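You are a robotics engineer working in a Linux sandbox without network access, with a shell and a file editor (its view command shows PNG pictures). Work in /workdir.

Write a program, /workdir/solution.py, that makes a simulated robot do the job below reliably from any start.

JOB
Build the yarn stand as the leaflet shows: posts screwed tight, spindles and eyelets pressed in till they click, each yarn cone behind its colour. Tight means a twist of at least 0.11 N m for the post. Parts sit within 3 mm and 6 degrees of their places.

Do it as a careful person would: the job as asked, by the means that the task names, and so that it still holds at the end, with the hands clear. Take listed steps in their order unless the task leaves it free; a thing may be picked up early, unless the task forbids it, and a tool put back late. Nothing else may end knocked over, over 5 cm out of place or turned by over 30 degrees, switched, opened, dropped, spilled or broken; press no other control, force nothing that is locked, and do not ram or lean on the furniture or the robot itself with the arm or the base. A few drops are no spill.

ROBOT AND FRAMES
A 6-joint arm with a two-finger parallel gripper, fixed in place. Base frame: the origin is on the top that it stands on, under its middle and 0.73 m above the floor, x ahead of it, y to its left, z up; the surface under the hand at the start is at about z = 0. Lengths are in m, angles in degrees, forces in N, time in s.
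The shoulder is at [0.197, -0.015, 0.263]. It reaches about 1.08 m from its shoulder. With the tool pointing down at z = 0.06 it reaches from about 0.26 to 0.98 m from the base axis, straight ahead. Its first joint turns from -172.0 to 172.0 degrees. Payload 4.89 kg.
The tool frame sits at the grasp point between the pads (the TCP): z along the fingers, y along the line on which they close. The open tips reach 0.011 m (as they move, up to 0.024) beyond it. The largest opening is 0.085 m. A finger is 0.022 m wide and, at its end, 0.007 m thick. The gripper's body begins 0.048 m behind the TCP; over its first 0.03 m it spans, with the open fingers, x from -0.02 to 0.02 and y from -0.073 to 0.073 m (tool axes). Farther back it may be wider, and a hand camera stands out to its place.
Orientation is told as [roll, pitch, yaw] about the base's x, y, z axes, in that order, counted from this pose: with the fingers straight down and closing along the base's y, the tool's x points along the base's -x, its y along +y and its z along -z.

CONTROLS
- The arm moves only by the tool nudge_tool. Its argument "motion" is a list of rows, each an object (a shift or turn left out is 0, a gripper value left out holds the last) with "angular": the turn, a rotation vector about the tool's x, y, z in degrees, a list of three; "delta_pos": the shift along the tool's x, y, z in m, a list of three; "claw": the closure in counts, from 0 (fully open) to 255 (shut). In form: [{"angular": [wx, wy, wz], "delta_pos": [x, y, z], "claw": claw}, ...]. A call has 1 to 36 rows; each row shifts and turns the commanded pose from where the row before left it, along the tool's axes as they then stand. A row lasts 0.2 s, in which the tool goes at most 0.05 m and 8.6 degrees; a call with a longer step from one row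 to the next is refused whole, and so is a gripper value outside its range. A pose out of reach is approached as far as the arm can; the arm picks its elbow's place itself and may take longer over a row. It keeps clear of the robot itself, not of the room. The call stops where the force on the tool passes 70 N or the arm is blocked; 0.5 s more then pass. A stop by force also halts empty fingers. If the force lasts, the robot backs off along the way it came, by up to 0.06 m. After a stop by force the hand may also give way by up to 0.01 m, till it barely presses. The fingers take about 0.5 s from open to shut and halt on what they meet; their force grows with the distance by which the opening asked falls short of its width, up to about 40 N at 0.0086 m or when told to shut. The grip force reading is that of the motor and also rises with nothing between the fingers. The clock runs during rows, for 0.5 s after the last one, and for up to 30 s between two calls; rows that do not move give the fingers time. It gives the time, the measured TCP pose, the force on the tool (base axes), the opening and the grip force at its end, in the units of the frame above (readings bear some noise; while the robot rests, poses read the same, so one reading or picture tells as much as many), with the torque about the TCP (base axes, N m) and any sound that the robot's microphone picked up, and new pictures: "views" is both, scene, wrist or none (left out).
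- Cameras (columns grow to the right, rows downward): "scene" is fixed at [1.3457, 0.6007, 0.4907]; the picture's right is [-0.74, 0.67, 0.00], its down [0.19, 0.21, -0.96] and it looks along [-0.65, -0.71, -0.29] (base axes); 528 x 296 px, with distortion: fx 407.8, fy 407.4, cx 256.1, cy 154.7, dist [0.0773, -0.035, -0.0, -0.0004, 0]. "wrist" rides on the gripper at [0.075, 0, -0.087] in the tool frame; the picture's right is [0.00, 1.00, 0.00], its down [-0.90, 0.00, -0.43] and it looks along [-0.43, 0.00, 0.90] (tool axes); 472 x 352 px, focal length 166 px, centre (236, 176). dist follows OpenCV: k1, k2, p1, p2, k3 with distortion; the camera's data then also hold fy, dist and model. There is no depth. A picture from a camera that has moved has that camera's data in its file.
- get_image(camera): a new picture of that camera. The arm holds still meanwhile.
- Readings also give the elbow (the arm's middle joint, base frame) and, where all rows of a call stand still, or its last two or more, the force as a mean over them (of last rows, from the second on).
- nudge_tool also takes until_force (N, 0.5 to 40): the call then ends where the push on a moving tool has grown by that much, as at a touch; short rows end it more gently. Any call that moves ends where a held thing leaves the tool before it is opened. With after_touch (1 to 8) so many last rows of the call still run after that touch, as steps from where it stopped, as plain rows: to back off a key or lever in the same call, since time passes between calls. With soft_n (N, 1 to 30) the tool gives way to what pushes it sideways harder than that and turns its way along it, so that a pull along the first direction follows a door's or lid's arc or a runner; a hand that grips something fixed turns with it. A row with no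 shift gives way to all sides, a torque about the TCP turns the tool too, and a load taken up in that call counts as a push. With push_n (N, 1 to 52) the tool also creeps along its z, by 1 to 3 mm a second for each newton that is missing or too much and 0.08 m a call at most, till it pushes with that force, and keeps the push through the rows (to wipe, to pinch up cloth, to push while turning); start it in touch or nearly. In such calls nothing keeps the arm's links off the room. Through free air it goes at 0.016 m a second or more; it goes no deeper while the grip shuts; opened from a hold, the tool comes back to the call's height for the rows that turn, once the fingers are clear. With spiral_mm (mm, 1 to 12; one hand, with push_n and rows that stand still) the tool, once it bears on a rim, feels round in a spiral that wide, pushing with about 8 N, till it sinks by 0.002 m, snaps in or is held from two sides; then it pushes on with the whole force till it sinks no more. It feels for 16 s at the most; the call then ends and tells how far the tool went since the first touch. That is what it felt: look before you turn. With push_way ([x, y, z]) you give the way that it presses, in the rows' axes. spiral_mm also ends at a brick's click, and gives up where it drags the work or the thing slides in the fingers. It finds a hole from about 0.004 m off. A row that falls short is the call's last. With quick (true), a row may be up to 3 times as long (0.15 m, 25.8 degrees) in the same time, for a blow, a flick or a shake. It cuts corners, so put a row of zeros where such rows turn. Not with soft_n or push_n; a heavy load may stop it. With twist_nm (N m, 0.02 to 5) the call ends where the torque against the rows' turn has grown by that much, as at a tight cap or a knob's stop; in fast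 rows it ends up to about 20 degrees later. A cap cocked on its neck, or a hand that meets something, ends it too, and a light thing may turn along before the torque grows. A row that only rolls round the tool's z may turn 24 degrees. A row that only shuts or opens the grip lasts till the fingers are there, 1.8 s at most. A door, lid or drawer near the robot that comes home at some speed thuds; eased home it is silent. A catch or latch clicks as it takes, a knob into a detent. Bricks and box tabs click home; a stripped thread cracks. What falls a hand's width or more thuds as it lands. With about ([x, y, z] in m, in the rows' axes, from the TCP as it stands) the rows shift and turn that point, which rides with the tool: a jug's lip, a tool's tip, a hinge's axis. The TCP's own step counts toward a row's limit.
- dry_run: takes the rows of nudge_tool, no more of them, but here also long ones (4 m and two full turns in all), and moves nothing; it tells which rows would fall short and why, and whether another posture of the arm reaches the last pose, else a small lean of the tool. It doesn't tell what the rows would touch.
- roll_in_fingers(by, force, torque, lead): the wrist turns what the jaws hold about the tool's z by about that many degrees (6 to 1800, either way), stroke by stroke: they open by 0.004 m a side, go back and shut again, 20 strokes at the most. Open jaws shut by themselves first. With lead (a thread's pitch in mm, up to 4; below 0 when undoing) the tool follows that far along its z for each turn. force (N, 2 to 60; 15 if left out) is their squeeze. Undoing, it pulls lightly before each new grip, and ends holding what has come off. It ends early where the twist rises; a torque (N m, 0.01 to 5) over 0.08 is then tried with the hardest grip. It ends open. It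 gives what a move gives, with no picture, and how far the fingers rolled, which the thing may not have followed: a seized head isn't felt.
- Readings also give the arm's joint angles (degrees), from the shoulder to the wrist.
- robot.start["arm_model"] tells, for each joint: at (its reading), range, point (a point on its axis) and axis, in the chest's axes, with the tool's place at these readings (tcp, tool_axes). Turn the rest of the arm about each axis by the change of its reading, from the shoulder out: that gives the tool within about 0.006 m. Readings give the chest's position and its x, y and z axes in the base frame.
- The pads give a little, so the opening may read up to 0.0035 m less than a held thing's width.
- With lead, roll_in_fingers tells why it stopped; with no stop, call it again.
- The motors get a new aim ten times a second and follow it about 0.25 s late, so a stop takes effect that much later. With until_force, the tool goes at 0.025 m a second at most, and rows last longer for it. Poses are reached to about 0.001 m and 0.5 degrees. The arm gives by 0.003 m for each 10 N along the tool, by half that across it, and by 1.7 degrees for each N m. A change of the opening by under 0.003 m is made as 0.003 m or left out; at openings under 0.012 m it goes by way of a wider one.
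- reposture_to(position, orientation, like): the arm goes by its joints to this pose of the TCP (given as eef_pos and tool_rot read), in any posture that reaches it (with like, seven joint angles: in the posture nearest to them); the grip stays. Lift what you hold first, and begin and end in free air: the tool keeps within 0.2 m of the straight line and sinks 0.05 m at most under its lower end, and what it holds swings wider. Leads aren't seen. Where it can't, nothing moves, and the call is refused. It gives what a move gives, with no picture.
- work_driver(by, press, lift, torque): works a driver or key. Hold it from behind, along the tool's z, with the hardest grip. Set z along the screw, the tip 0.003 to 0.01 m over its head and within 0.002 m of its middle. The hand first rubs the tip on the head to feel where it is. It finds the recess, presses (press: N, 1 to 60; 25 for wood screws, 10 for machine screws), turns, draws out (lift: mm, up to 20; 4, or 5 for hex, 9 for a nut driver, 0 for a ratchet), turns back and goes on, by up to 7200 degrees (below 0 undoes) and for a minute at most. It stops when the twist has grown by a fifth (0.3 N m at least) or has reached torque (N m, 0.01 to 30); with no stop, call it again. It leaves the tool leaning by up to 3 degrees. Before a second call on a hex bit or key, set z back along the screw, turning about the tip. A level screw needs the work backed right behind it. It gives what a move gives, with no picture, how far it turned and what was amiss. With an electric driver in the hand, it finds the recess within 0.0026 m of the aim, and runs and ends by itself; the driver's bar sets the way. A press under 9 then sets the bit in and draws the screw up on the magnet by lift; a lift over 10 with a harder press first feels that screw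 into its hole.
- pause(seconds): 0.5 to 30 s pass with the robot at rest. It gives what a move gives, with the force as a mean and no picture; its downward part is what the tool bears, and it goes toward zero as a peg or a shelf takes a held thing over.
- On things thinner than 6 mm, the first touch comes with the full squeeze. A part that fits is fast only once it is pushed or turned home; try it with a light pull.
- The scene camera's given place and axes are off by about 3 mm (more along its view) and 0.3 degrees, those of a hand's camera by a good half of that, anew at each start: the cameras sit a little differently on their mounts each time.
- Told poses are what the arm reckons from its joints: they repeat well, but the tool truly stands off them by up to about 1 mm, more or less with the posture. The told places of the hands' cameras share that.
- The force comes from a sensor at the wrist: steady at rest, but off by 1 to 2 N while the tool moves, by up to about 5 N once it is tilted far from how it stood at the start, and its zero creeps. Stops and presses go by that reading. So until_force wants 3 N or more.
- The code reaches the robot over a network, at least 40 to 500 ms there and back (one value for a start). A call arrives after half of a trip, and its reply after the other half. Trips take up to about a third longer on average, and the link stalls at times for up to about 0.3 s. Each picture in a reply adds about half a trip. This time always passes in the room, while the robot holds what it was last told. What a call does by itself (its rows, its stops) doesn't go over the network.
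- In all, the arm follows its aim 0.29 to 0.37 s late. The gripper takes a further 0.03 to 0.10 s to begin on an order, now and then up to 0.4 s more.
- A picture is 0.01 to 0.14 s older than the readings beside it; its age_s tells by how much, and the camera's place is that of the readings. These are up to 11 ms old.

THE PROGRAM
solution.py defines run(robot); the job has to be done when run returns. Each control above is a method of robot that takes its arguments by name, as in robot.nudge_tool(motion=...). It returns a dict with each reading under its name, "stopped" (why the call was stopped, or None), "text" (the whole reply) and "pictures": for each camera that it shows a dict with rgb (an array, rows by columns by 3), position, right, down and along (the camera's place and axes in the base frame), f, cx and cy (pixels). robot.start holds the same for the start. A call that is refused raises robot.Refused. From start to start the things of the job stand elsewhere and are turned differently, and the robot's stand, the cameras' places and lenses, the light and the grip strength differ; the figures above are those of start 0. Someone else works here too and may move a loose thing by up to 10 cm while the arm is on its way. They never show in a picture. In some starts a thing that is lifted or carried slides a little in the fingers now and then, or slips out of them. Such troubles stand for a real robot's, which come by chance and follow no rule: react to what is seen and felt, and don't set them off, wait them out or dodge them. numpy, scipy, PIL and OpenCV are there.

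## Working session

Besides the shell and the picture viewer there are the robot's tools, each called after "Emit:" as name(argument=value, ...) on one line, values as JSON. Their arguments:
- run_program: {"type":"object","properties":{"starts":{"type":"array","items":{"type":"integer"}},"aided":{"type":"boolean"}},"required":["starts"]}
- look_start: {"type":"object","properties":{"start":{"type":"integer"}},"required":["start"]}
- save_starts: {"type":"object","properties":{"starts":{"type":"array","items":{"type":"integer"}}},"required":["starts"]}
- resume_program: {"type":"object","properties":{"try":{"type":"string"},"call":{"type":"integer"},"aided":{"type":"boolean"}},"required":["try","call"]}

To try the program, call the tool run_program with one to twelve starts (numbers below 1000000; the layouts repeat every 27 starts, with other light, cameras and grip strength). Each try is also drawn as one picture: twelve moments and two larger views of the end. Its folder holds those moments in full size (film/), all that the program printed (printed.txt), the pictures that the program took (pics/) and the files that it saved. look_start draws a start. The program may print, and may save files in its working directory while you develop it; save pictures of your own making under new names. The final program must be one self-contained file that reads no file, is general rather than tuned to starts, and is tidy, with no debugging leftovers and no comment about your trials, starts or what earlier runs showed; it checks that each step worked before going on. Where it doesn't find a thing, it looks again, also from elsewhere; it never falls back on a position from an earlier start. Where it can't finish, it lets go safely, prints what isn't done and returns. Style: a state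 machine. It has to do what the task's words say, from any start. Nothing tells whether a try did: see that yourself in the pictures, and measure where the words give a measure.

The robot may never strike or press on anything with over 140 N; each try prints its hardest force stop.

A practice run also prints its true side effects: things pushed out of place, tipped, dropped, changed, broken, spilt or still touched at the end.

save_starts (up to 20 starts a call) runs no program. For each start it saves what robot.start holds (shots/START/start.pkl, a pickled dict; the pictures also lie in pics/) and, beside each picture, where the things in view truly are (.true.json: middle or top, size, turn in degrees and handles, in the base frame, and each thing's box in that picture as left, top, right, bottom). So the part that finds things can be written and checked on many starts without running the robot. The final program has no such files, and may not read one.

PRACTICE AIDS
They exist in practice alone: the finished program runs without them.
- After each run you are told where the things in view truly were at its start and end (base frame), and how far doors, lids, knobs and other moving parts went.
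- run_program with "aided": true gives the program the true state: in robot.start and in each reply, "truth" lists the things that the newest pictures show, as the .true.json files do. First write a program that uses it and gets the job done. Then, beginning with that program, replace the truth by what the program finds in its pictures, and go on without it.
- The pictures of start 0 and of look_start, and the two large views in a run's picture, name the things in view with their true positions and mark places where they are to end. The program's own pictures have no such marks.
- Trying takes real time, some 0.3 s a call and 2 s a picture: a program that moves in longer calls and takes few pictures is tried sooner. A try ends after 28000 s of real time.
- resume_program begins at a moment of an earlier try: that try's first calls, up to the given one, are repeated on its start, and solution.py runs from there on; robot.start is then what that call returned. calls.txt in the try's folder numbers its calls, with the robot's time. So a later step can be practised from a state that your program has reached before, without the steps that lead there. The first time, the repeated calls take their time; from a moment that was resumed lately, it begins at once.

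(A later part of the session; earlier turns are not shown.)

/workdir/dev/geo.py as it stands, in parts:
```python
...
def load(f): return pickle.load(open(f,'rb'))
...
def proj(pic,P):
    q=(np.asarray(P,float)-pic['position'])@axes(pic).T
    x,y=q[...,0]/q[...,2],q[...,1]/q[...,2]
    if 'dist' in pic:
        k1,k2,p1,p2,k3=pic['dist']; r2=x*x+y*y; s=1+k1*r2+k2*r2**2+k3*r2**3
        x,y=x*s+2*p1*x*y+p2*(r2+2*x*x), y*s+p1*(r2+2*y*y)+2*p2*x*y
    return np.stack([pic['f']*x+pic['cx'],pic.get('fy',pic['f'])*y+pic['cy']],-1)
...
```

View /workdir/dev/v.png

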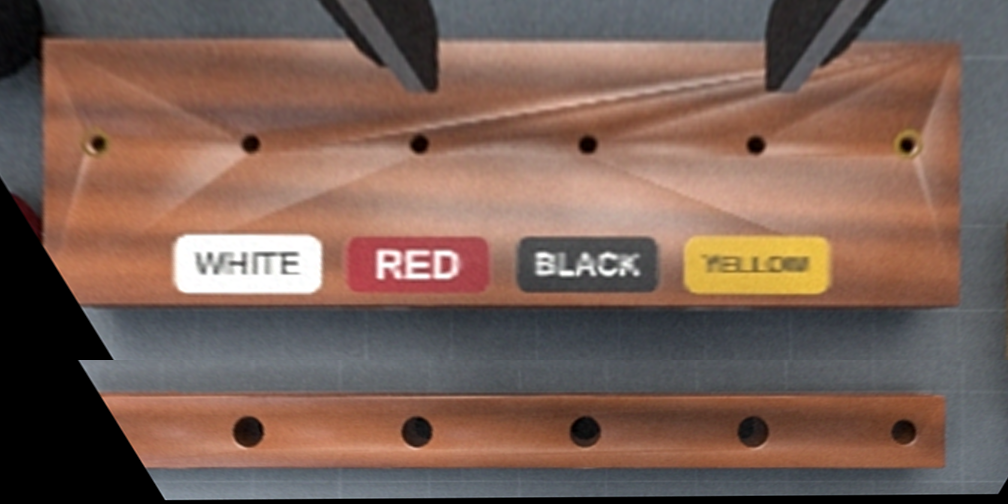

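View /workdir/dev/v2.png

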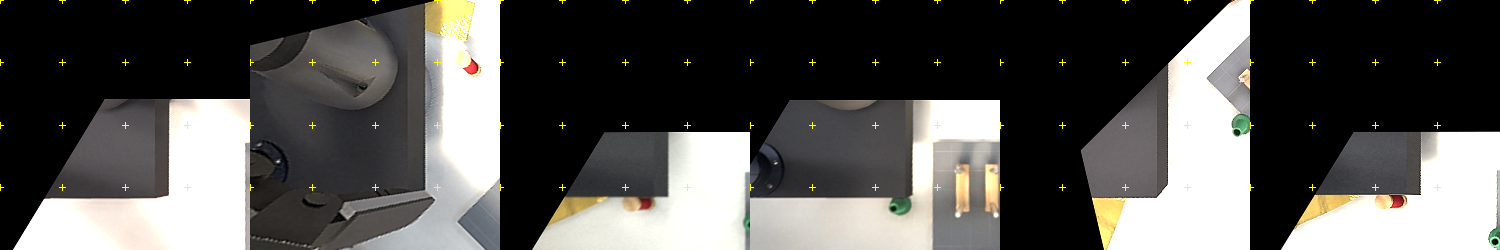

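```bash
cd /workdir
mkdir -p dev/src; cat > dev/src/a_geometry.py <<'E'
"""Builds the yarn stand: posts, spindles, cone holders, yarn cones, guide bar, eyelets.

Every part is found with the hand camera by fitting a model of its shape to the edges in the
pictures. A state machine takes the parts through find, grasp, carry, fit and check, in the
order of the leaflet. Lengths are in m, angles in degrees, forces in N.
"""
import pickle  # DBG
from dataclasses import dataclass, field

import cv2
import numpy as np
from scipy.spatial.transform import Rotation

X, Y, Z = np.eye(3)


# ---------------------------------------------------------------- geometry

def unit(v):
    v = np.asarray(v, float)
    return v / np.maximum(np.linalg.norm(v, axis=-1, keepdims=True), 1e-12)


def turn(axis, degrees):
    return Rotation.from_rotvec(np.asarray(axis, float) * degrees, degrees=True).as_matrix()


def swing(a, b):
    """The least rotation that takes direction a to direction b."""
    axis = np.cross(a, b)
    if np.linalg.norm(axis) < 1e-9:
        axis = np.cross(a, [0.6, 0.8, 0.1])
    return turn(unit(axis), angle(a, b))


def angle(a, b):
    return float(np.degrees(np.arccos(np.clip(unit(a) @ unit(b), -1, 1))))


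def wrap(degrees):
    return (degrees + 180) % 360 - 180


def ramp(x, zero, one):
    return np.clip((x - zero) / (one - zero), 0, 1)


class Pose:
    """A rigid placement; calling it maps points from its own frame to the outer one."""

    def __init__(self, p=(0, 0, 0), R=np.eye(3)):
        self.p, self.R = np.array(p, float), np.array(R, float)

    def __call__(self, points):
        return np.asarray(points, float) @ self.R.T + self.p

    def __matmul__(self, other):
        return Pose(self(other.p), self.R @ other.R)

    @property
    def axis(self):
        return self.R[:, 2]

    def inverse(self):
        return Pose(-self.p @ self.R, self.R.T)

    def local(self, points):
        return (np.asarray(points, float) - self.p) @ self.R

    def shifted(self, shift):
        return Pose(self.p + shift, self.R)

    def stepped(self, step):
        """Shifted by step[:3] and turned by step[3:] (radians), both along its own axes."""
        return self @ Pose(step[:3], Rotation.from_rotvec(step[3:]).as_matrix())

    def step_to(self, other):
        return np.r_[self.local(other.p), Rotation.from_matrix(self.R.T @ other.R).as_rotvec()]


def box_distance(points, low, high):
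    """Signed distance of points from an axis-aligned box."""
    d = np.maximum(np.asarray(low) - points, points - np.asarray(high))
    return np.linalg.norm(np.maximum(d, 0), axis=-1) + np.minimum(d.max(axis=-1), 0)


def box_blocks(points, eye, low, high):
    """Which points an axis-aligned box hides from the eye."""
    way = eye - points
    way = np.where(np.abs(way) < 1e-9, 1e-9, way)
    a, b = (np.asarray(low) - points) / way, (np.asarray(high) - points) / way
    enter, leave = np.minimum(a, b).max(axis=-1), np.maximum(a, b).min(axis=-1)
    return (enter < leave) & (leave > 0.004) & (enter < 1)


def circle(centre, radius, count):
    """Points and tangents of a level circle."""
    t = (np.arange(count) + 0.5) * 2 * np.pi / count
    out = np.stack([np.cos(t), np.sin(t), 0 * t], axis=1)
    return np.asarray(centre) + radius * out, np.cross(Z, out)


def line(a, b, spacing):
    """Points and tangents of a straight edge."""
    a, b = np.asarray(a, float), np.asarray(b, float)
    count = max(2, int(round(np.linalg.norm(b - a) / spacing)))
    t = (np.arange(count)[:, None] + 0.5) / count
    return a + t * (b - a), np.tile(unit(b - a), (count, 1))


def rectangle(low, high, z, spacing, corner=0.0):
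    (x0, y0), (x1, y1) = low[:2], high[:2]
    return ([line((x0 + corner, y, z), (x1 - corner, y, z), spacing) for y in (y0, y1)]
            + [line((x, y0 + corner, z), (x, y1 - corner, z), spacing) for x in (x0, x1)])


def joined(pieces):
    return tuple(np.concatenate(column) for column in zip(*pieces))


E
cat > dev/src/b_shapes.py <<'E'
# ---------------------------------------------------------------- the parts of the kit

class Round:
    """A solid of revolution about z, with its foot at the origin."""

    def __init__(self, name, outline, rims, hidden_below=0.0):
        self.name = name
        self.radii, self.heights = np.array(outline, float).T
        self.radius, self.height = self.radii.max(), self.heights[-1]
        self.hidden_below = hidden_below
        self.rims = joined([circle((0, 0, h), r, int(np.clip(r * 2600, 12, 40))) for r, h in rims])
        levels = np.unique(np.r_[self.heights, np.arange(0, self.height, 0.012)])
        self.skin = np.concatenate([circle((0, 0, h), self.radius_at(h), 8)[0] for h in levels])

    def radius_at(self, h):
        return np.interp(h, self.heights, self.radii)

    def distance(self, points):
        h = points[..., 2]
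        side = np.hypot(points[..., 0], points[..., 1]) - self.radius_at(h)
        end = np.maximum(-h, h - self.height)
        outside = np.hypot(np.maximum(side, 0), np.maximum(end, 0))
        return outside + np.minimum(np.maximum(side, end), 0)

    def blocks(self, points, eye):
        way = unit(eye - points)
        nearest = np.sum((Z * self.height / 2 - points) * way, axis=1)
        reach = self.height / 2 + self.radius
        along = np.maximum(nearest[:, None] + np.linspace(-reach, reach, 48), 0.002)
        samples = points[:, None] + along[..., None] * way[:, None]
        return self.distance(samples).min(axis=1) < -0.0004

    def edges(self, eye):
        """Points and tangents of the rims and of the outline that show from the eye."""
        pieces = [self.rims]
        away, bearing = np.hypot(eye[0], eye[1]), np.arctan2(eye[1], eye[0])
        for r0, r1, h0, h1 in zip(self.radii, self.radii[1:], self.heights, self.heights[1:]):
            cosine = (r0 + (r1 - r0) / max(h1 - h0, 1e-6) * (eye[2] - h0)) / max(away, 1e-6)
            if h1 - h0 < 0.005 or h0 < self.hidden_below or abs(cosine) > 0.95:
                continue
            for side in (bearing + np.arccos(cosine), bearing - np.arccos(cosine)):
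                out = np.array([np.cos(side), np.sin(side), 0])
                spacing = max(0.003, (h1 - h0) / 24)
                pieces.append(line(r0 * out + h0 * Z, r1 * out + h1 * Z, spacing))
        points, tangents = joined(pieces)
        shows = ~self.blocks(points, eye)
        return points[shows], tangents[shows]


class Board:
    """A flat box with marks on its top face, which lies at z = 0."""

    def __init__(self, name, low, high, marks=(), spacing=0.012):
        self.name, self.low, self.high = name, np.array(low), np.array(high)
        self.height = self.high[2] - self.low[2]
        self.top = joined(rectangle(low, high, 0, spacing) + list(marks))
        self.bottom = joined(rectangle(low, high, low[2], 1.5 * spacing))
        self.skin = np.concatenate([joined(rectangle(low, high, z, 0.015))[0] for z in (low[2], 0)])

    def distance(self, points):
        return box_distance(points, self.low, self.high)

    def blocks(self, points, eye):
        return box_blocks(points, eye, self.low + 0.0005, self.high - 0.0005)

    def edges(self, eye):
        shows = ~self.blocks(self.bottom[0], eye)
        return joined([self.top, (self.bottom[0][shows], self.bottom[1][shows])])


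POST_PLACES = (0.168, -0.168)                   # along the base and the bar, from their middle
CONE_PLACES = (0.105, 0.035, -0.035, -0.105)
LABEL_OFFSET = 0.050                            # from the row of holes to the colour labels
MAT_TOP, RACK_TOP, BASE_TOP = 0.008, 0.020, 0.030

BASE = Board(
    'base', (-0.1905, -0.043, -0.022), (0.1905, 0.067, 0),
    [circle((u, 0, 0), 0.004, 12) for u in CONE_PLACES]
    + [circle((u, 0, 0), 0.003, 10) for u in POST_PLACES]
    + [side for u in CONE_PLACES for side in rectangle(
        (u - 0.0305, LABEL_OFFSET - 0.012), (u + 0.0305, LABEL_OFFSET + 0.012), 0, 0.004, 0.003)],
    spacing=0.02)
BAR = Board(
    'guide bar', (-0.185, -0.015, -0.014), (0.185, 0.015, 0),
    [circle((u, 0, 0), 0.0063, 18) for u in CONE_PLACES]
    + [circle((u, 0, 0), 0.005, 14) for u in POST_PLACES], spacing=0.008)
POST = Round(
    'post', [(0.003, 0), (0.003, 0.0089), (0.010, 0.009), (0.010, 0.149), (0.0047, 0.1491),
             (0.0047, 0.1655), (0.0035, 0.167)],
    [(0.010, 0.009), (0.010, 0.149), (0.0047, 0.1492), (0.0035, 0.167)], hidden_below=0.009)
SPINDLE = Round(
    'spindle', [(0.004, 0), (0.004, 0.0099), (0.006, 0.010), (0.006, 0.091), (0.0035, 0.094)],
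    [(0.006, 0.010), (0.0035, 0.094)], hidden_below=0.010)
HOLDER = Round(
    'cone holder', [(0.022, 0), (0.022, 0.008), (0.0145, 0.0081), (0.0097, 0.038)],
    [(0.022, 0), (0.022, 0.008), (0.0097, 0.038), (0.0066, 0.038)])
CONE = Round(
    'yarn cone', [(0.0262, 0), (0.0262, 0.004), (0.0185, 0.077), (0.0105, 0.0771), (0.0097, 0.085)],
    [(0.0262, 0.003), (0.0185, 0.077), (0.0097, 0.085), (0.0078, 0.085)])
EYELET = Round(
    'eyelet', [(0.006, 0), (0.006, 0.0099), (0.011, 0.010), (0.011, 0.018), (0.010, 0.019)],
    [(0.011, 0.010), (0.011, 0.018), (0.003, 0.019)], hidden_below=0.010)


@dataclass(eq=False)
class Thing:
    shape: object
    pose: Pose
    colour: str = ''
    fitted: bool = False        # it has been built in, and its pose is relative to the base

    def __str__(self):
        return f'{self.colour} {self.shape.name}'.strip()


# ---------------------------------------------------------------- the hand

FULL_OPENING = 0.0851
DOWN = np.diag([-1.0, 1.0, -1.0])
CAMERA_MOUNT = Pose((0.075, 0, -0.087), np.array([[0, 1, 0], [-0.9026, 0, -0.4305],
                                                  [-0.4305, 0, 0.9026]]).T)


def tip_reach(opening):
    """How far the fingertips lie beyond the TCP."""
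    sine = opening / 0.110 - 0.115
    return 0.055 * np.sqrt(1 - sine ** 2) - 0.0305


def hand_boxes(opening):
    """Boxes in the tool frame that cover the fingers and their links, the body and the camera."""
    tip, inner = tip_reach(opening), opening / 2
    boxes = [((-0.020, -0.040, -0.100), (0.020, 0.040, -0.048)),
             ((-0.038, -0.030, -0.290), (0.038, 0.030, -0.098)),
             ((-0.030, -0.038, -0.290), (0.030, 0.038, -0.098)),
             ((-0.052, -0.018, -0.116), (-0.028, 0.018, -0.079)),
             ((0.030, -0.012, -0.126), (0.075, 0.012, -0.100)),
             ((0.068, -0.030, -0.116), (0.101, 0.030, -0.080))]
    for half, near, far, z0, z1 in ((0.011, inner, inner + 0.008, tip - 0.020, tip),
                                    (0.011, inner, inner + 0.013, tip - 0.040, tip - 0.020),
                                    (0.019, inner + 0.002, inner + 0.032, -0.055, tip - 0.039),
                                    (0.019, 0.010, 0.068 + 0.06 * opening, -0.095, -0.045)):
        boxes += [((-half, near, z0), (half, far, z1)), ((-half, -far, z0), (half, -near, z1))]
    return boxes


E
cat > dev/src/c_vision.py <<'E'
# ---------------------------------------------------------------- pictures

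OPPONENT = np.array([[0.33, 0.34, 0.33], [1.1, -1.1, 0], [0.45, 0.45, -0.9]], np.float32)


class Camera:
    """The hand camera, and how it truly sits against the place that is told for it."""

    def __init__(self):
        self.error = Pose()
        self.gains = None

    def balance(self, rgb):
        """Takes the colour cast out, as judged from the bright, plain parts of the first view."""
        if self.gains is None:
            pixels = rgb.reshape(-1, 3).astype(np.float32)
            top, low = pixels.max(axis=1), pixels.min(axis=1)
            plain = pixels[(low > 90) & (top < 245) & (top < 1.3 * low)]
            grey = np.median(plain / plain.mean(axis=1, keepdims=True), axis=0) if len(plain) else 1
            self.gains = np.float32(1 / grey)
        return rgb.astype(np.float32) * self.gains


class View:
    """One picture of the hand camera."""

    def __init__(self, picture, opening, camera):
        self.camera, self.opening = camera, opening
        axes = np.array([picture['right'], picture['down'], picture['along']], float).T
        self.told = Pose(picture['position'], Rotation.from_matrix(axes).as_matrix())
        self.tool = self.told @ CAMERA_MOUNT.inverse()
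        self.focal, self.centre = picture['f'], np.array([picture['cx'], picture['cy']]) - 0.5
        self.rgb = camera.balance(picture['rgb'])
        self.size = np.array(self.rgb.shape[1::-1])
        self.contrast = cv2.GaussianBlur(self.rgb, (0, 0), 0.6) @ OPPONENT.T
        self.free = self.free_of_hand()
        self.maps = None

    @property
    def pose(self):
        return self.told @ self.camera.error

    def project(self, points, pose=None):
        q = (pose or self.pose).local(points)
        return self.focal * q[..., :2] / np.maximum(q[..., 2:], 1e-3) + self.centre

    def free_of_hand(self):
        mask = np.ones(self.rgb.shape[:2], np.uint8)
        eye = CAMERA_MOUNT @ self.camera.error
        for low, high in hand_boxes(self.opening):
            if high[2] > -0.050:
                corners = np.array(np.meshgrid(*zip(low, high))).reshape(3, -1).T
                outline = cv2.convexHull(np.round(self.project(corners, eye)).astype(np.int32))
                cv2.fillConvexPoly(mask, outline, 0)
        mask[[0, 1, -2, -1], :] = mask[:, [0, 1, -2, -1]] = 0
        return cv2.erode(mask, np.ones((3, 3), np.uint8)).astype(np.float32)

    @staticmethod
    def sample(image, pixels):
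        """Values of an image at pixels of any array shape; zero outside."""
        flat = np.clip(pixels.reshape(-1, 2), -9, 9999).astype(np.float32)
        rows = np.pad(flat, ((0, 1024 - len(flat) % 1024), (0, 0))).reshape(-1, 1024, 2)
        values = cv2.remap(image, rows, None, cv2.INTER_LINEAR)
        depth = image.shape[2:]
        return values.reshape((-1,) + depth)[:len(flat)].reshape(pixels.shape[:-1] + depth)

    def sees(self, points):
        return self.sample(self.free, self.project(points)) > 0.5

    def colour_map(self, name):
        if self.maps is None:
            self.maps = colour_classes(cv2.GaussianBlur(self.rgb, (0, 0), 0.6))
        return self.maps[name]

    def share(self, name, points):
        """How much each point looks like a colour class."""
        return self.sample(self.colour_map(name), self.project(points))


def colour_classes(rgb):
    r, g, b = np.moveaxis(np.log(rgb + 6), -1, 0)
    warm, deep = r - g, g - b
    light = rgb.mean(axis=-1)
    around = cv2.GaussianBlur(light, (0, 0), 6)
    plain = ramp(np.hypot(warm, deep), 0.26, 0.14)
    return {
        'green': ramp(warm, -0.12, -0.30) * ramp(deep, -0.02, 0.06),
        'wood': ramp(warm, 0.16, 0.28) * ramp(warm, 1.05, 0.85) * ramp(deep - warm, 0.2, 0.0)
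        * ramp(deep, -0.04, 0.06),
        'tan': ramp(warm, 0.03, 0.09) * ramp(deep - warm, -0.02, 0.05) * ramp(deep, 0.09, 0.17)
        * ramp(deep, 0.85, 0.62),
        'red': ramp(warm, 0.45, 0.75) * ramp(deep, 0.16, 0.04),
        'yellow': ramp(deep, 0.5, 0.8) * ramp(warm, 0.6, 0.45),
        'white': plain * ramp(light, 70, 120),
        'black': plain * ramp(light, 105, 60),
        'dark': ramp(light / (around + 1), 0.9, 0.6),
    }


# ---------------------------------------------------------------- fitting shapes to edges

class EdgeMatch:
    """The edges that a view shows near those of a shape at a pose."""

    def __init__(self, view, shape, pose, others, reach):
        self.view = view
        eye = view.pose.p
        self.points, tangents = shape.edges(pose.local(eye))
        world = pose(self.points)
        shows = view.sees(world)
        for other, other_pose in others:
            shows[shows] = ~other.blocks(other_pose.local(world[shows]), other_pose.local(eye))
        self.points, world = self.points[shows], world[shows]
        pixels = view.project(world)
        along = unit(view.project(world + 1e-4 * tangents[shows] @ pose.R.T) - pixels)
        self.normals = along[:, ::-1] * [1, -1]

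        offsets = np.arange(-reach - 1, reach + 1.01, 0.5)
        across = pixels[:, None] + offsets[:, None] * self.normals[:, None]
        profile = sum(view.sample(view.contrast, across + s * along[:, None]) for s in (-1, 0, 1)) / 3
        level = profile[..., 0].mean(axis=1, keepdims=True) + 40
        slope = np.linalg.norm(profile[:, 2:] - profile[:, :-2], axis=-1) / level
        offsets = offsets[1:-1]
        left, middle, right = slope[:, :-2], slope[:, 1:-1], slope[:, 2:]
        peaks = np.where((middle >= left) & (middle > right), np.sqrt(middle), 0)
        best = np.argmax(peaks * np.exp(-0.5 * (offsets[1:-1] / (0.8 * reach)) ** 2), axis=1)
        pick = np.arange(len(best)), best
        bend = np.minimum(left[pick] - 2 * middle[pick] + right[pick], -1e-6)
        self.offsets = offsets[best + 1] + np.clip(0.25 * (left[pick] - right[pick]) / bend, -0.3, 0.3)
        self.weights = ramp(peaks[pick] ** 2, 0.015, 0.07)
        self.targets = pixels + self.offsets[:, None] * self.normals

    def misses(self, pose, camera_error=None):
        """Distances in pixels between the shape's edges at that pose and the matched ones."""
        eye = self.view.told @ (camera_error or self.view.camera.error)
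        return np.sum((self.view.project(pose(self.points), eye) - self.targets) * self.normals, axis=1)


def robust_step(misses, weights, start, spread, scale):
    """Minimises the robust sum of misses(x) with a Gaussian prior of that spread about zero."""
    x = np.array(start, float)
    free = np.flatnonzero(spread > 0)
    probe = 1e-5 * np.eye(len(x))[free]
    error = misses(x)
    slopes = np.stack([(misses(x + d) - error) / 1e-5 for d in probe], axis=1) * spread[free]
    change = np.zeros(len(free))
    for _ in range(5):
        w = weights * np.maximum(1 - ((error + slopes @ change) / scale) ** 2, 0) ** 2
        change = np.linalg.solve(slopes.T @ (w[:, None] * slopes) + np.eye(len(free)),
                                 -slopes.T @ (w * error) - x[free] / spread[free])
    x[free] += change * spread[free]
    return x


def agreement(matches):
    """The share of the visible model edges that lie on an edge in the pictures."""
    hits = np.concatenate([m.weights * ramp(np.abs(m.offsets), 1.2, 0.4) for m in matches])
    return float(hits.sum() / (len(hits) + 8))


def fit(views, shape, prior, spread, others=(), reaches=(4, 3, 2, 1.5, 1.5), start=None):
    """Moves a shape onto the edges in the views. Gives its pose and the agreement, 0 to 1.

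    spread tells how far it may be from the prior: along its x, y, z, and about them in degrees.
    """
    spread = np.r_[spread[:3], np.radians(spread[3:])]
    x = prior.step_to(start or prior)
    for reach in reaches:
        matches = [EdgeMatch(v, shape, prior.stepped(x), others, reach) for v in views]
        weights = np.concatenate([m.weights for m in matches])
        x = robust_step(lambda y: np.concatenate([m.misses(prior.stepped(y)) for m in matches]),
                        weights, x, spread, 0.9 * reach)
    pose = prior.stepped(x)
    return pose, agreement([EdgeMatch(v, shape, pose, others, 1.5) for v in views])


def calibrate(camera, views, base):
    """Finds the camera's mounting error together with the base's pose, from views all round it."""
    spread = np.r_[[0.003] * 3, np.radians([0.3] * 3), 0.01, 0.01, 0.0005, np.radians([0.1, 0.1, 3])]
    x = np.r_[Pose().step_to(camera.error), np.zeros(6)]
    for reach in (5, 4, 3, 2, 1.5, 1.5, 1.2):
        matches = [EdgeMatch(v, BASE, base.stepped(x[6:]), (), reach) for v in views]
        x = robust_step(
            lambda y: np.concatenate([m.misses(base.stepped(y[6:]), Pose().stepped(y[:6]))
                                      for m in matches]),
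            np.concatenate([m.weights for m in matches]), x, spread, 0.9 * reach)
        camera.error = Pose().stepped(x[:6])
    base = base.stepped(x[6:])
    return base, agreement([EdgeMatch(v, BASE, base, (), 1.5) for v in views])


# ---------------------------------------------------------------- searching the pictures

def level_grid(centre, half, cell):
    steps = np.arange(-half, half, cell)
    x, y = np.meshgrid(centre[0] + steps, centre[1] + steps)
    return np.stack([x, y, np.zeros_like(x)], axis=-1)


def from_above(views, colour, grid, z):
    """A colour class as it lies on a level plane, averaged over the views, and where it is seen."""
    total = count = 0
    for view in views:
        pixels = view.project(grid + z * Z)
        seen = view.sample(view.free, pixels)
        total, count = total + seen * view.sample(view.colour_map(colour), pixels), count + seen
    return total / np.maximum(count, 1e-3), count > 0.5


def find_boards(views, shape, z, centre, half, taken=None):
    """Rough level poses at which a wooden board of this shape shows, the likeliest first."""
    cell = 0.004
    grid = level_grid(centre, half, cell)
    wood, seen = from_above(views, 'wood', grid, z)
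    if taken is not None:
        wood *= BASE.distance(taken.local(grid + taken.p[2] * Z)) > 0.004
    wood = np.float32(np.where(seen, wood, 0.25))
    patch = level_grid((cell / 2, cell / 2), 55.5 * cell, cell) - [cell / 2, cell / 2, 0]
    patch -= patch[55, 55]
    best, heading = np.full(wood.shape, -1.0), np.zeros(wood.shape)
    for yaw in np.arange(0, 360 if shape is BASE else 180, 2.0):
        local = patch @ turn(Z, yaw)
        off = shape.distance(local - Z * shape.height / 2)
        inside, around = off < 0, (off > 0.006) & (off < 0.024)
        labels = (np.abs(local[..., 1] - LABEL_OFFSET) < 0.011) & (np.abs(local[..., 0]) < 0.135)
        kernel = inside / inside.sum() - around / around.sum()
        if shape is BASE:
            kernel = kernel - 0.5 * labels / labels.sum()
        score = cv2.filter2D(wood, -1, np.float32(kernel), borderType=cv2.BORDER_CONSTANT)
        heading[score > best] = yaw
        best = np.maximum(best, score)
    return [Pose(grid[i] + z * Z, turn(Z, heading[i])) for i in summits(best, 0.35, 15, 3)]


def summits(score, least, apart, count):
    """Indices of the highest peaks of a score map."""
    score, found = score.copy(), []
    while len(found) < count and score.max() > least:
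        i, j = np.unravel_index(np.argmax(score), score.shape)
        found.append((i, j))
        score[max(i - apart, 0):i + apart + 1, max(j - apart, 0):j + apart + 1] = least
    return found


E
cat > dev/build.py <<'E'
import glob,sys
def source(final=False):
    text=''.join(open(f).read() for f in sorted(glob.glob('/workdir/dev/src/*.py')))
    if final: text=''.join(l for l in text.splitlines(True) if not l.rstrip().endswith('# DBG'))
    return text.rstrip()+'\n'
if __name__=='__main__':
    open('/workdir/solution.py','w').write(source('--final' in sys.argv))
E
cat > dev/lib.py <<'E'
import sys,pickle,time,glob
sys.path.insert(0,'/workdir/dev')
import build
open('/tmp/sol.py','w').write(build.source())
sys.path.insert(0,'/tmp')
from sol import *
from geo import grid as tile
def ld(f): return pickle.load(open(f,'rb'))
def mkview(f,cam):
    d=ld(f); return View(d['pic'],d['op'],cam)
def draw(view,items,size=440,label='',crop=True,others=()):
    ms=[EdgeMatch(view,s,p,others,1.5) for s,p in items]
    px=np.concatenate([view.project(p(m.points)) for m,(s,p) in zip(ms,items)]+[np.zeros((0,2))])
    if crop and len(px): lo=px.min(0)-6;hi=px.max(0)+6
    else: lo=np.zeros(2);hi=view.size*1.0
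    s=size/max(hi-lo);c=(lo+hi)/2
    M=np.array([[s,0,size/2-s*c[0]],[0,s,size/2-s*c[1]]])
    im=cv2.warpAffine(np.clip(view.rgb*(0.6+0.4*view.free[...,None])+np.array([0,0,60])*(1-view.free[...,None]),0,255)[:,:,::-1].astype(np.uint8),M,(size,size),flags=cv2.INTER_CUBIC)
    good=np.concatenate([(m.weights>0.5)&(abs(m.offsets)<0.8) for m in ms]+[np.zeros(0,bool)])
    for u,g in zip(px,good): cv2.circle(im,tuple(np.round((u-c)*s+size/2).astype(int)),1,(255,255,0) if g else (255,0,255),-1)
    cv2.putText(im,label,(3,14),0,0.5,(0,255,255),1)
    return im
np.set_printoptions(precision=4,suppress=True,linewidth=170)
E
cat > dev/t_base.py <<'E'
from lib import *
ims=[];out={}
for s in (1,4,5,6,9,17,18,20):
    R=f'runs/013_start{s}/'; cam=Camera(); kit=ld(R+'kit.pkl')
    hi=mkview(R+'high.pkl',cam); t=time.time()
    c=find_boards([hi],BASE,BASE_TOP,(0.55,-0.1),0.8)
    fits=[fit([hi],BASE,p,[0.01,0.01,0,0,0,3]) for p in c]; t=time.time()-t
    b=fits[0][0]
    vs=[mkview(R+f'c{i}.pkl',cam) for i in range(7)]
    b2,q=calibrate(cam,vs,b)
    yaw=lambda p: np.degrees(np.arctan2(p.R[1,0],p.R[0,0]))
    e=Pose().step_to(cam.error)
    print(s,'%.1fs'%t,cam.gains,[round(f[1],2) for f in fits],b.p-kit['o'],'%.2f'%yaw(b),'->',b2.p-kit['o'],'%.2f q %.2f'%(yaw(b2),q),e[:3]*1000,np.degrees(e[3:]))
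    print('    per view',np.round([fit([v],BASE,b2,[0.01,0.01,0,0,0,3])[0].p[:2]*1000-b2.p[:2]*1000 for v in vs],2).tolist())
    cam2=Camera(); cam2.gains=cam.gains
    for sub in ((0,1,2),(0,1,2,4)):
        vs2=[mkview(R+f'c{i}.pkl',cam2) for i in sub]; cam2.error=Pose(); b3,q=calibrate(cam2,vs2,b); e3=Pose().step_to(cam2.error)
        print('    sub',sub,(b3.p-b2.p)*1000,(e3-e)[:3]*1000,np.degrees(e3-e)[3:])
    out[s]=(cam.gains,e,b2.p,b2.R)
    if s in (5,6,9,18): ims+=[draw(hi,[(BASE,b2)]),draw(vs[4],[(BASE,b2)],crop=False)]
pickle.dump(out,open('dev/cals.pkl','wb'))
cv2.imwrite('dev/v.png',tile(ims,4))
E
python3 dev/t_base.py
```

```text
1 1.5s [0.9458 1.0102 1.0498] [0.84, 0.38, 0.37] [ 0.0068 -0.0039  0.03  ] -0.15 -> [ 0.0052 -0.0022  0.03  ] 0.10 q 0.89 [ 1.7369 -1.7637 -0.9248] [-0.0029 -0.0029 -0.1569]
    per view [[-0.14, -0.15], [0.2, 0.29], [0.23, -0.05], [0.42, 0.01], [-0.39, -0.1], [-0.32, -0.08], [0.05, 0.02]]
    sub (0, 1, 2) [ 0.1272  0.0867 -0.0105] [-0.6196  1.1626 -0.2974] [0.1593 0.0538 0.1824]
    sub (0, 1, 2, 4) [ 0.0245  0.0561 -0.0029] [-0.3124 -0.2759 -0.4246] [-0.0487  0.0111  0.1511]
4 1.5s [0.9981 0.998  1.0038] [0.81, 0.45] [ 0.0042 -0.0033  0.03  ] -45.14 -> [ 0.0027 -0.0044  0.0299] -44.74 q 0.91 [-0.5344 -0.7543 -4.7357] [-0.119   0.2434 -0.2504]
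    per view [[0.01, 0.09], [0.25, -0.11], [0.27, -0.03], [-0.05, -0.1], [0.03, -0.03], [-0.24, 0.05], [0.1, 0.25]]
    sub (0, 1, 2) [ 0.1704 -0.002  -0.0115] [ 0.403   0.971  -0.1297] [ 0.1392 -0.1353  0.3102]
    sub (0, 1, 2, 4) [ 0.135  -0.0012 -0.0029] [ 0.6783 -0.2722 -0.3887] [-0.042  -0.17    0.2576]
5 1.4s [0.9887 0.9864 1.0276] [0.68] [ 0.0046 -0.0024  0.03  ] -0.12 -> [ 0.005 -0.001  0.03 ] 0.15 q 0.75 [ 0.9898 -0.6531  1.3272] [-0.0744  0.0406 -0.051 ]
    per view [[-0.16, 0.1], [-0.07, 0.11], [0.42, -0.13], [1.09, 0.01], [-0.14, 0.02], [0.11, -0.08], [-0.07, -0.09]]
    sub (0, 1, 2) [ 0.0579  0.0512 -0.0118] [-0.3391  1.1116  0.1768] [0.156  0.0319 0.0956]
    sub (0, 1, 2, 4) [ 0.2958  0.0271 -0.0063] [-1.0731  0.034  -0.0847] [0.002  0.1617 0.105 ]
6 1.4s [0.9933 1.0032 1.0041] [0.82] [ 0.0053 -0.0049  0.03  ] -0.11 -> [ 0.0047 -0.0023  0.03  ] 0.03 q 0.87 [0.343  0.2733 0.0441] [0.0389 0.2453 0.0594]
    per view [[0.02, 0.02], [0.03, 0.0], [0.15, 0.02], [0.38, 0.06], [-0.11, -0.06], [-0.19, 0.1], [-0.0, 0.21]]
    sub (0, 1, 2) [ 0.1227  0.0339 -0.0187] [ 0.2945  0.9522 -0.1756] [ 0.1277 -0.0607  0.0453]
    sub (0, 1, 2, 4) [ 0.0748  0.0105 -0.0099] [ 0.5154 -0.215  -0.3206] [-0.0457 -0.0923  0.0091]
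9 1.5s [0.9757 1.0026 1.0217] [0.76, 0.34] [ 0.0046 -0.0028  0.03  ] -0.09 -> [ 0.0049 -0.0028  0.03  ] -0.31 q 0.82 [ 2.5801  0.5125 -0.4992] [ 0.1212 -0.3682  0.1433]
    per view [[-0.12, -0.21], [-0.63, -0.16], [-0.12, -0.14], [0.61, 0.19], [0.05, -0.04], [0.1, 0.2], [0.06, -0.14]]
    sub (0, 1, 2) [-0.0847 -0.1621  0.0112] [-0.8988 -0.2489  0.3419] [-0.0345  0.2234 -0.2837]
    sub (0, 1, 2, 4) [-0.196  -0.1591 -0.0006] [-0.4431  0.3021  0.1142] [ 0.0331  0.1328 -0.2726]
17 1.5s [0.9518 1.0058 1.0486] [0.85, 0.32, 0.39] [ 0.0051 -0.0004  0.03  ] 44.96 -> [0.005  0.0025 0.0299] 44.98 q 0.91 [ 0.4231  0.5516 -3.1917] [-0.093   0.1174  0.0063]
    per view [[0.19, 0.0], [0.2, 0.06], [0.03, 0.3], [0.12, 0.21], [0.14, -0.13], [-0.25, -0.0], [-0.1, -0.08]]
    sub (0, 1, 2) [ 0.1177  0.1711 -0.0271] [ 0.5099  1.0677 -0.031 ] [ 0.1542 -0.0714  0.0022]
    sub (0, 1, 2, 4) [ 0.1123  0.1179 -0.0145] [ 0.7223 -0.1853 -0.2012] [-0.0295 -0.1047 -0.024 ]
18 1.5s [0.9742 0.998  1.0305] [0.85, 0.45, 0.41] [0.0019 0.0012 0.03  ] 0.00 -> [ 0.0053 -0.0006  0.03  ] 0.20 q 0.90 [0.6904 3.0247 2.8133] [-0.0469 -0.2336 -0.2402]
    per view [[0.09, -0.08], [-0.01, 0.16], [0.11, -0.05], [0.09, 0.07], [0.02, -0.03], [-0.41, -0.07], [0.13, 0.23]]
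    sub (0, 1, 2) [ 0.1243  0.0357 -0.0098] [-0.4358  0.4557 -0.2051] [0.0534 0.0407 0.1012]
    sub (0, 1, 2, 4) [ 0.0306  0.0153 -0.0082] [-0.0849 -0.2219 -0.3517] [-0.051  -0.0202  0.0853]
20 1.5s [1.     1.0098 0.9905] [0.78, 0.38] [ 0.0038 -0.0032  0.03  ] -0.14 -> [ 0.0044 -0.0028  0.0299] -0.17 q 0.87 [ 1.1721 -0.0297 -4.1612] [-0.2341 -0.0161  0.0916]
    per view [[0.2, -0.14], [-0.43, -0.11], [0.13, 0.03], [0.38, 0.03], [-0.03, -0.01], [-0.23, 0.06], [0.02, 0.1]]
    sub (0, 1, 2) [ 0.0741 -0.0599 -0.0164] [ 0.1265  1.2053 -0.0508] [ 0.1589  0.0139 -0.1424]
    sub (0, 1, 2, 4) [ 0.0426 -0.0781 -0.0049] [ 0.3509  0.1899 -0.1104] [ 0.0156 -0.0266 -0.1626]
```

View /workdir/dev/v.png

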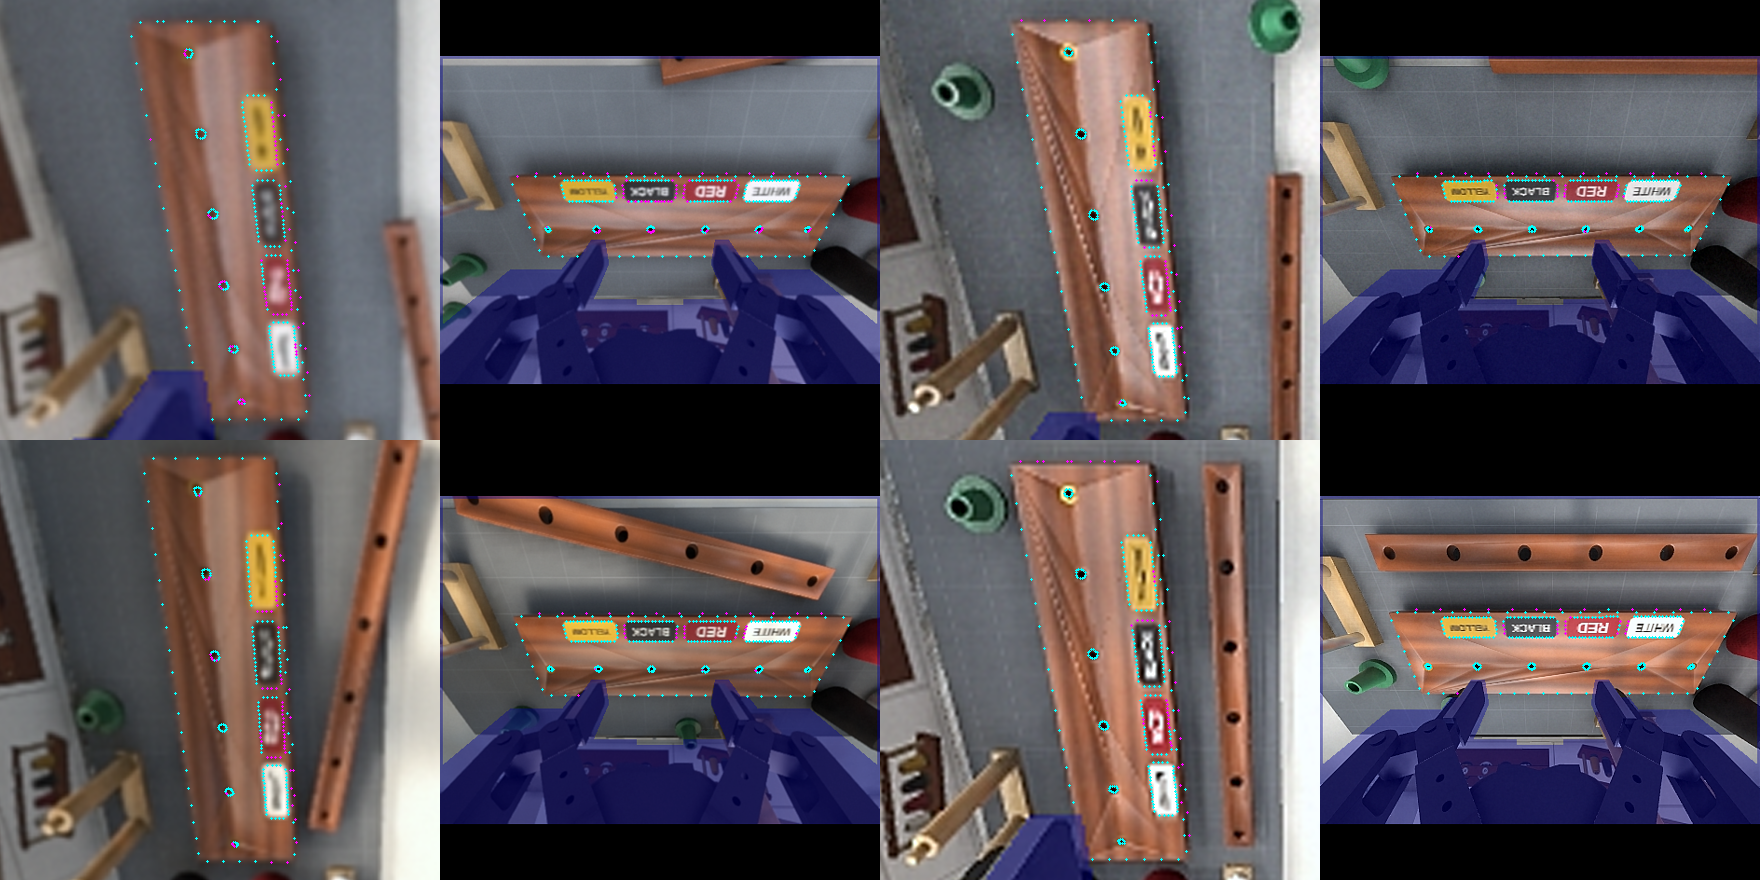

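```bash
cd /workdir && ls && ls dev dev/src && cat dev/build.py
```

```text
dev
pics
runs
shots
solution.py
start0
dev:
base.py
build.py
cal0.npy
cal0.py
cals.pkl
e1.py
e10.py
e2.py
e3.py
e4.py
e5.py
e6.py
e7.py
e8.py
e9.py
geo.py
lib.py
m0.png
m1.png
m2.png
mont.py
src
t_base.py
truths.txt
v.png
v2.png
view.py

dev/src:
a_geometry.py
b_shapes.py
c_vision.py
import glob,sys
def source(final=False):
    text=''.join(open(f).read() for f in sorted(glob.glob('/workdir/dev/src/*.py')))
    if final: text=''.join(l for l in text.splitlines(True) if not l.rstrip().endswith('# DBG'))
    return text.rstrip()+'\n'
if __name__=='__main__':
    open('/workdir/solution.py','w').write(source('--final' in sys.argv))
```

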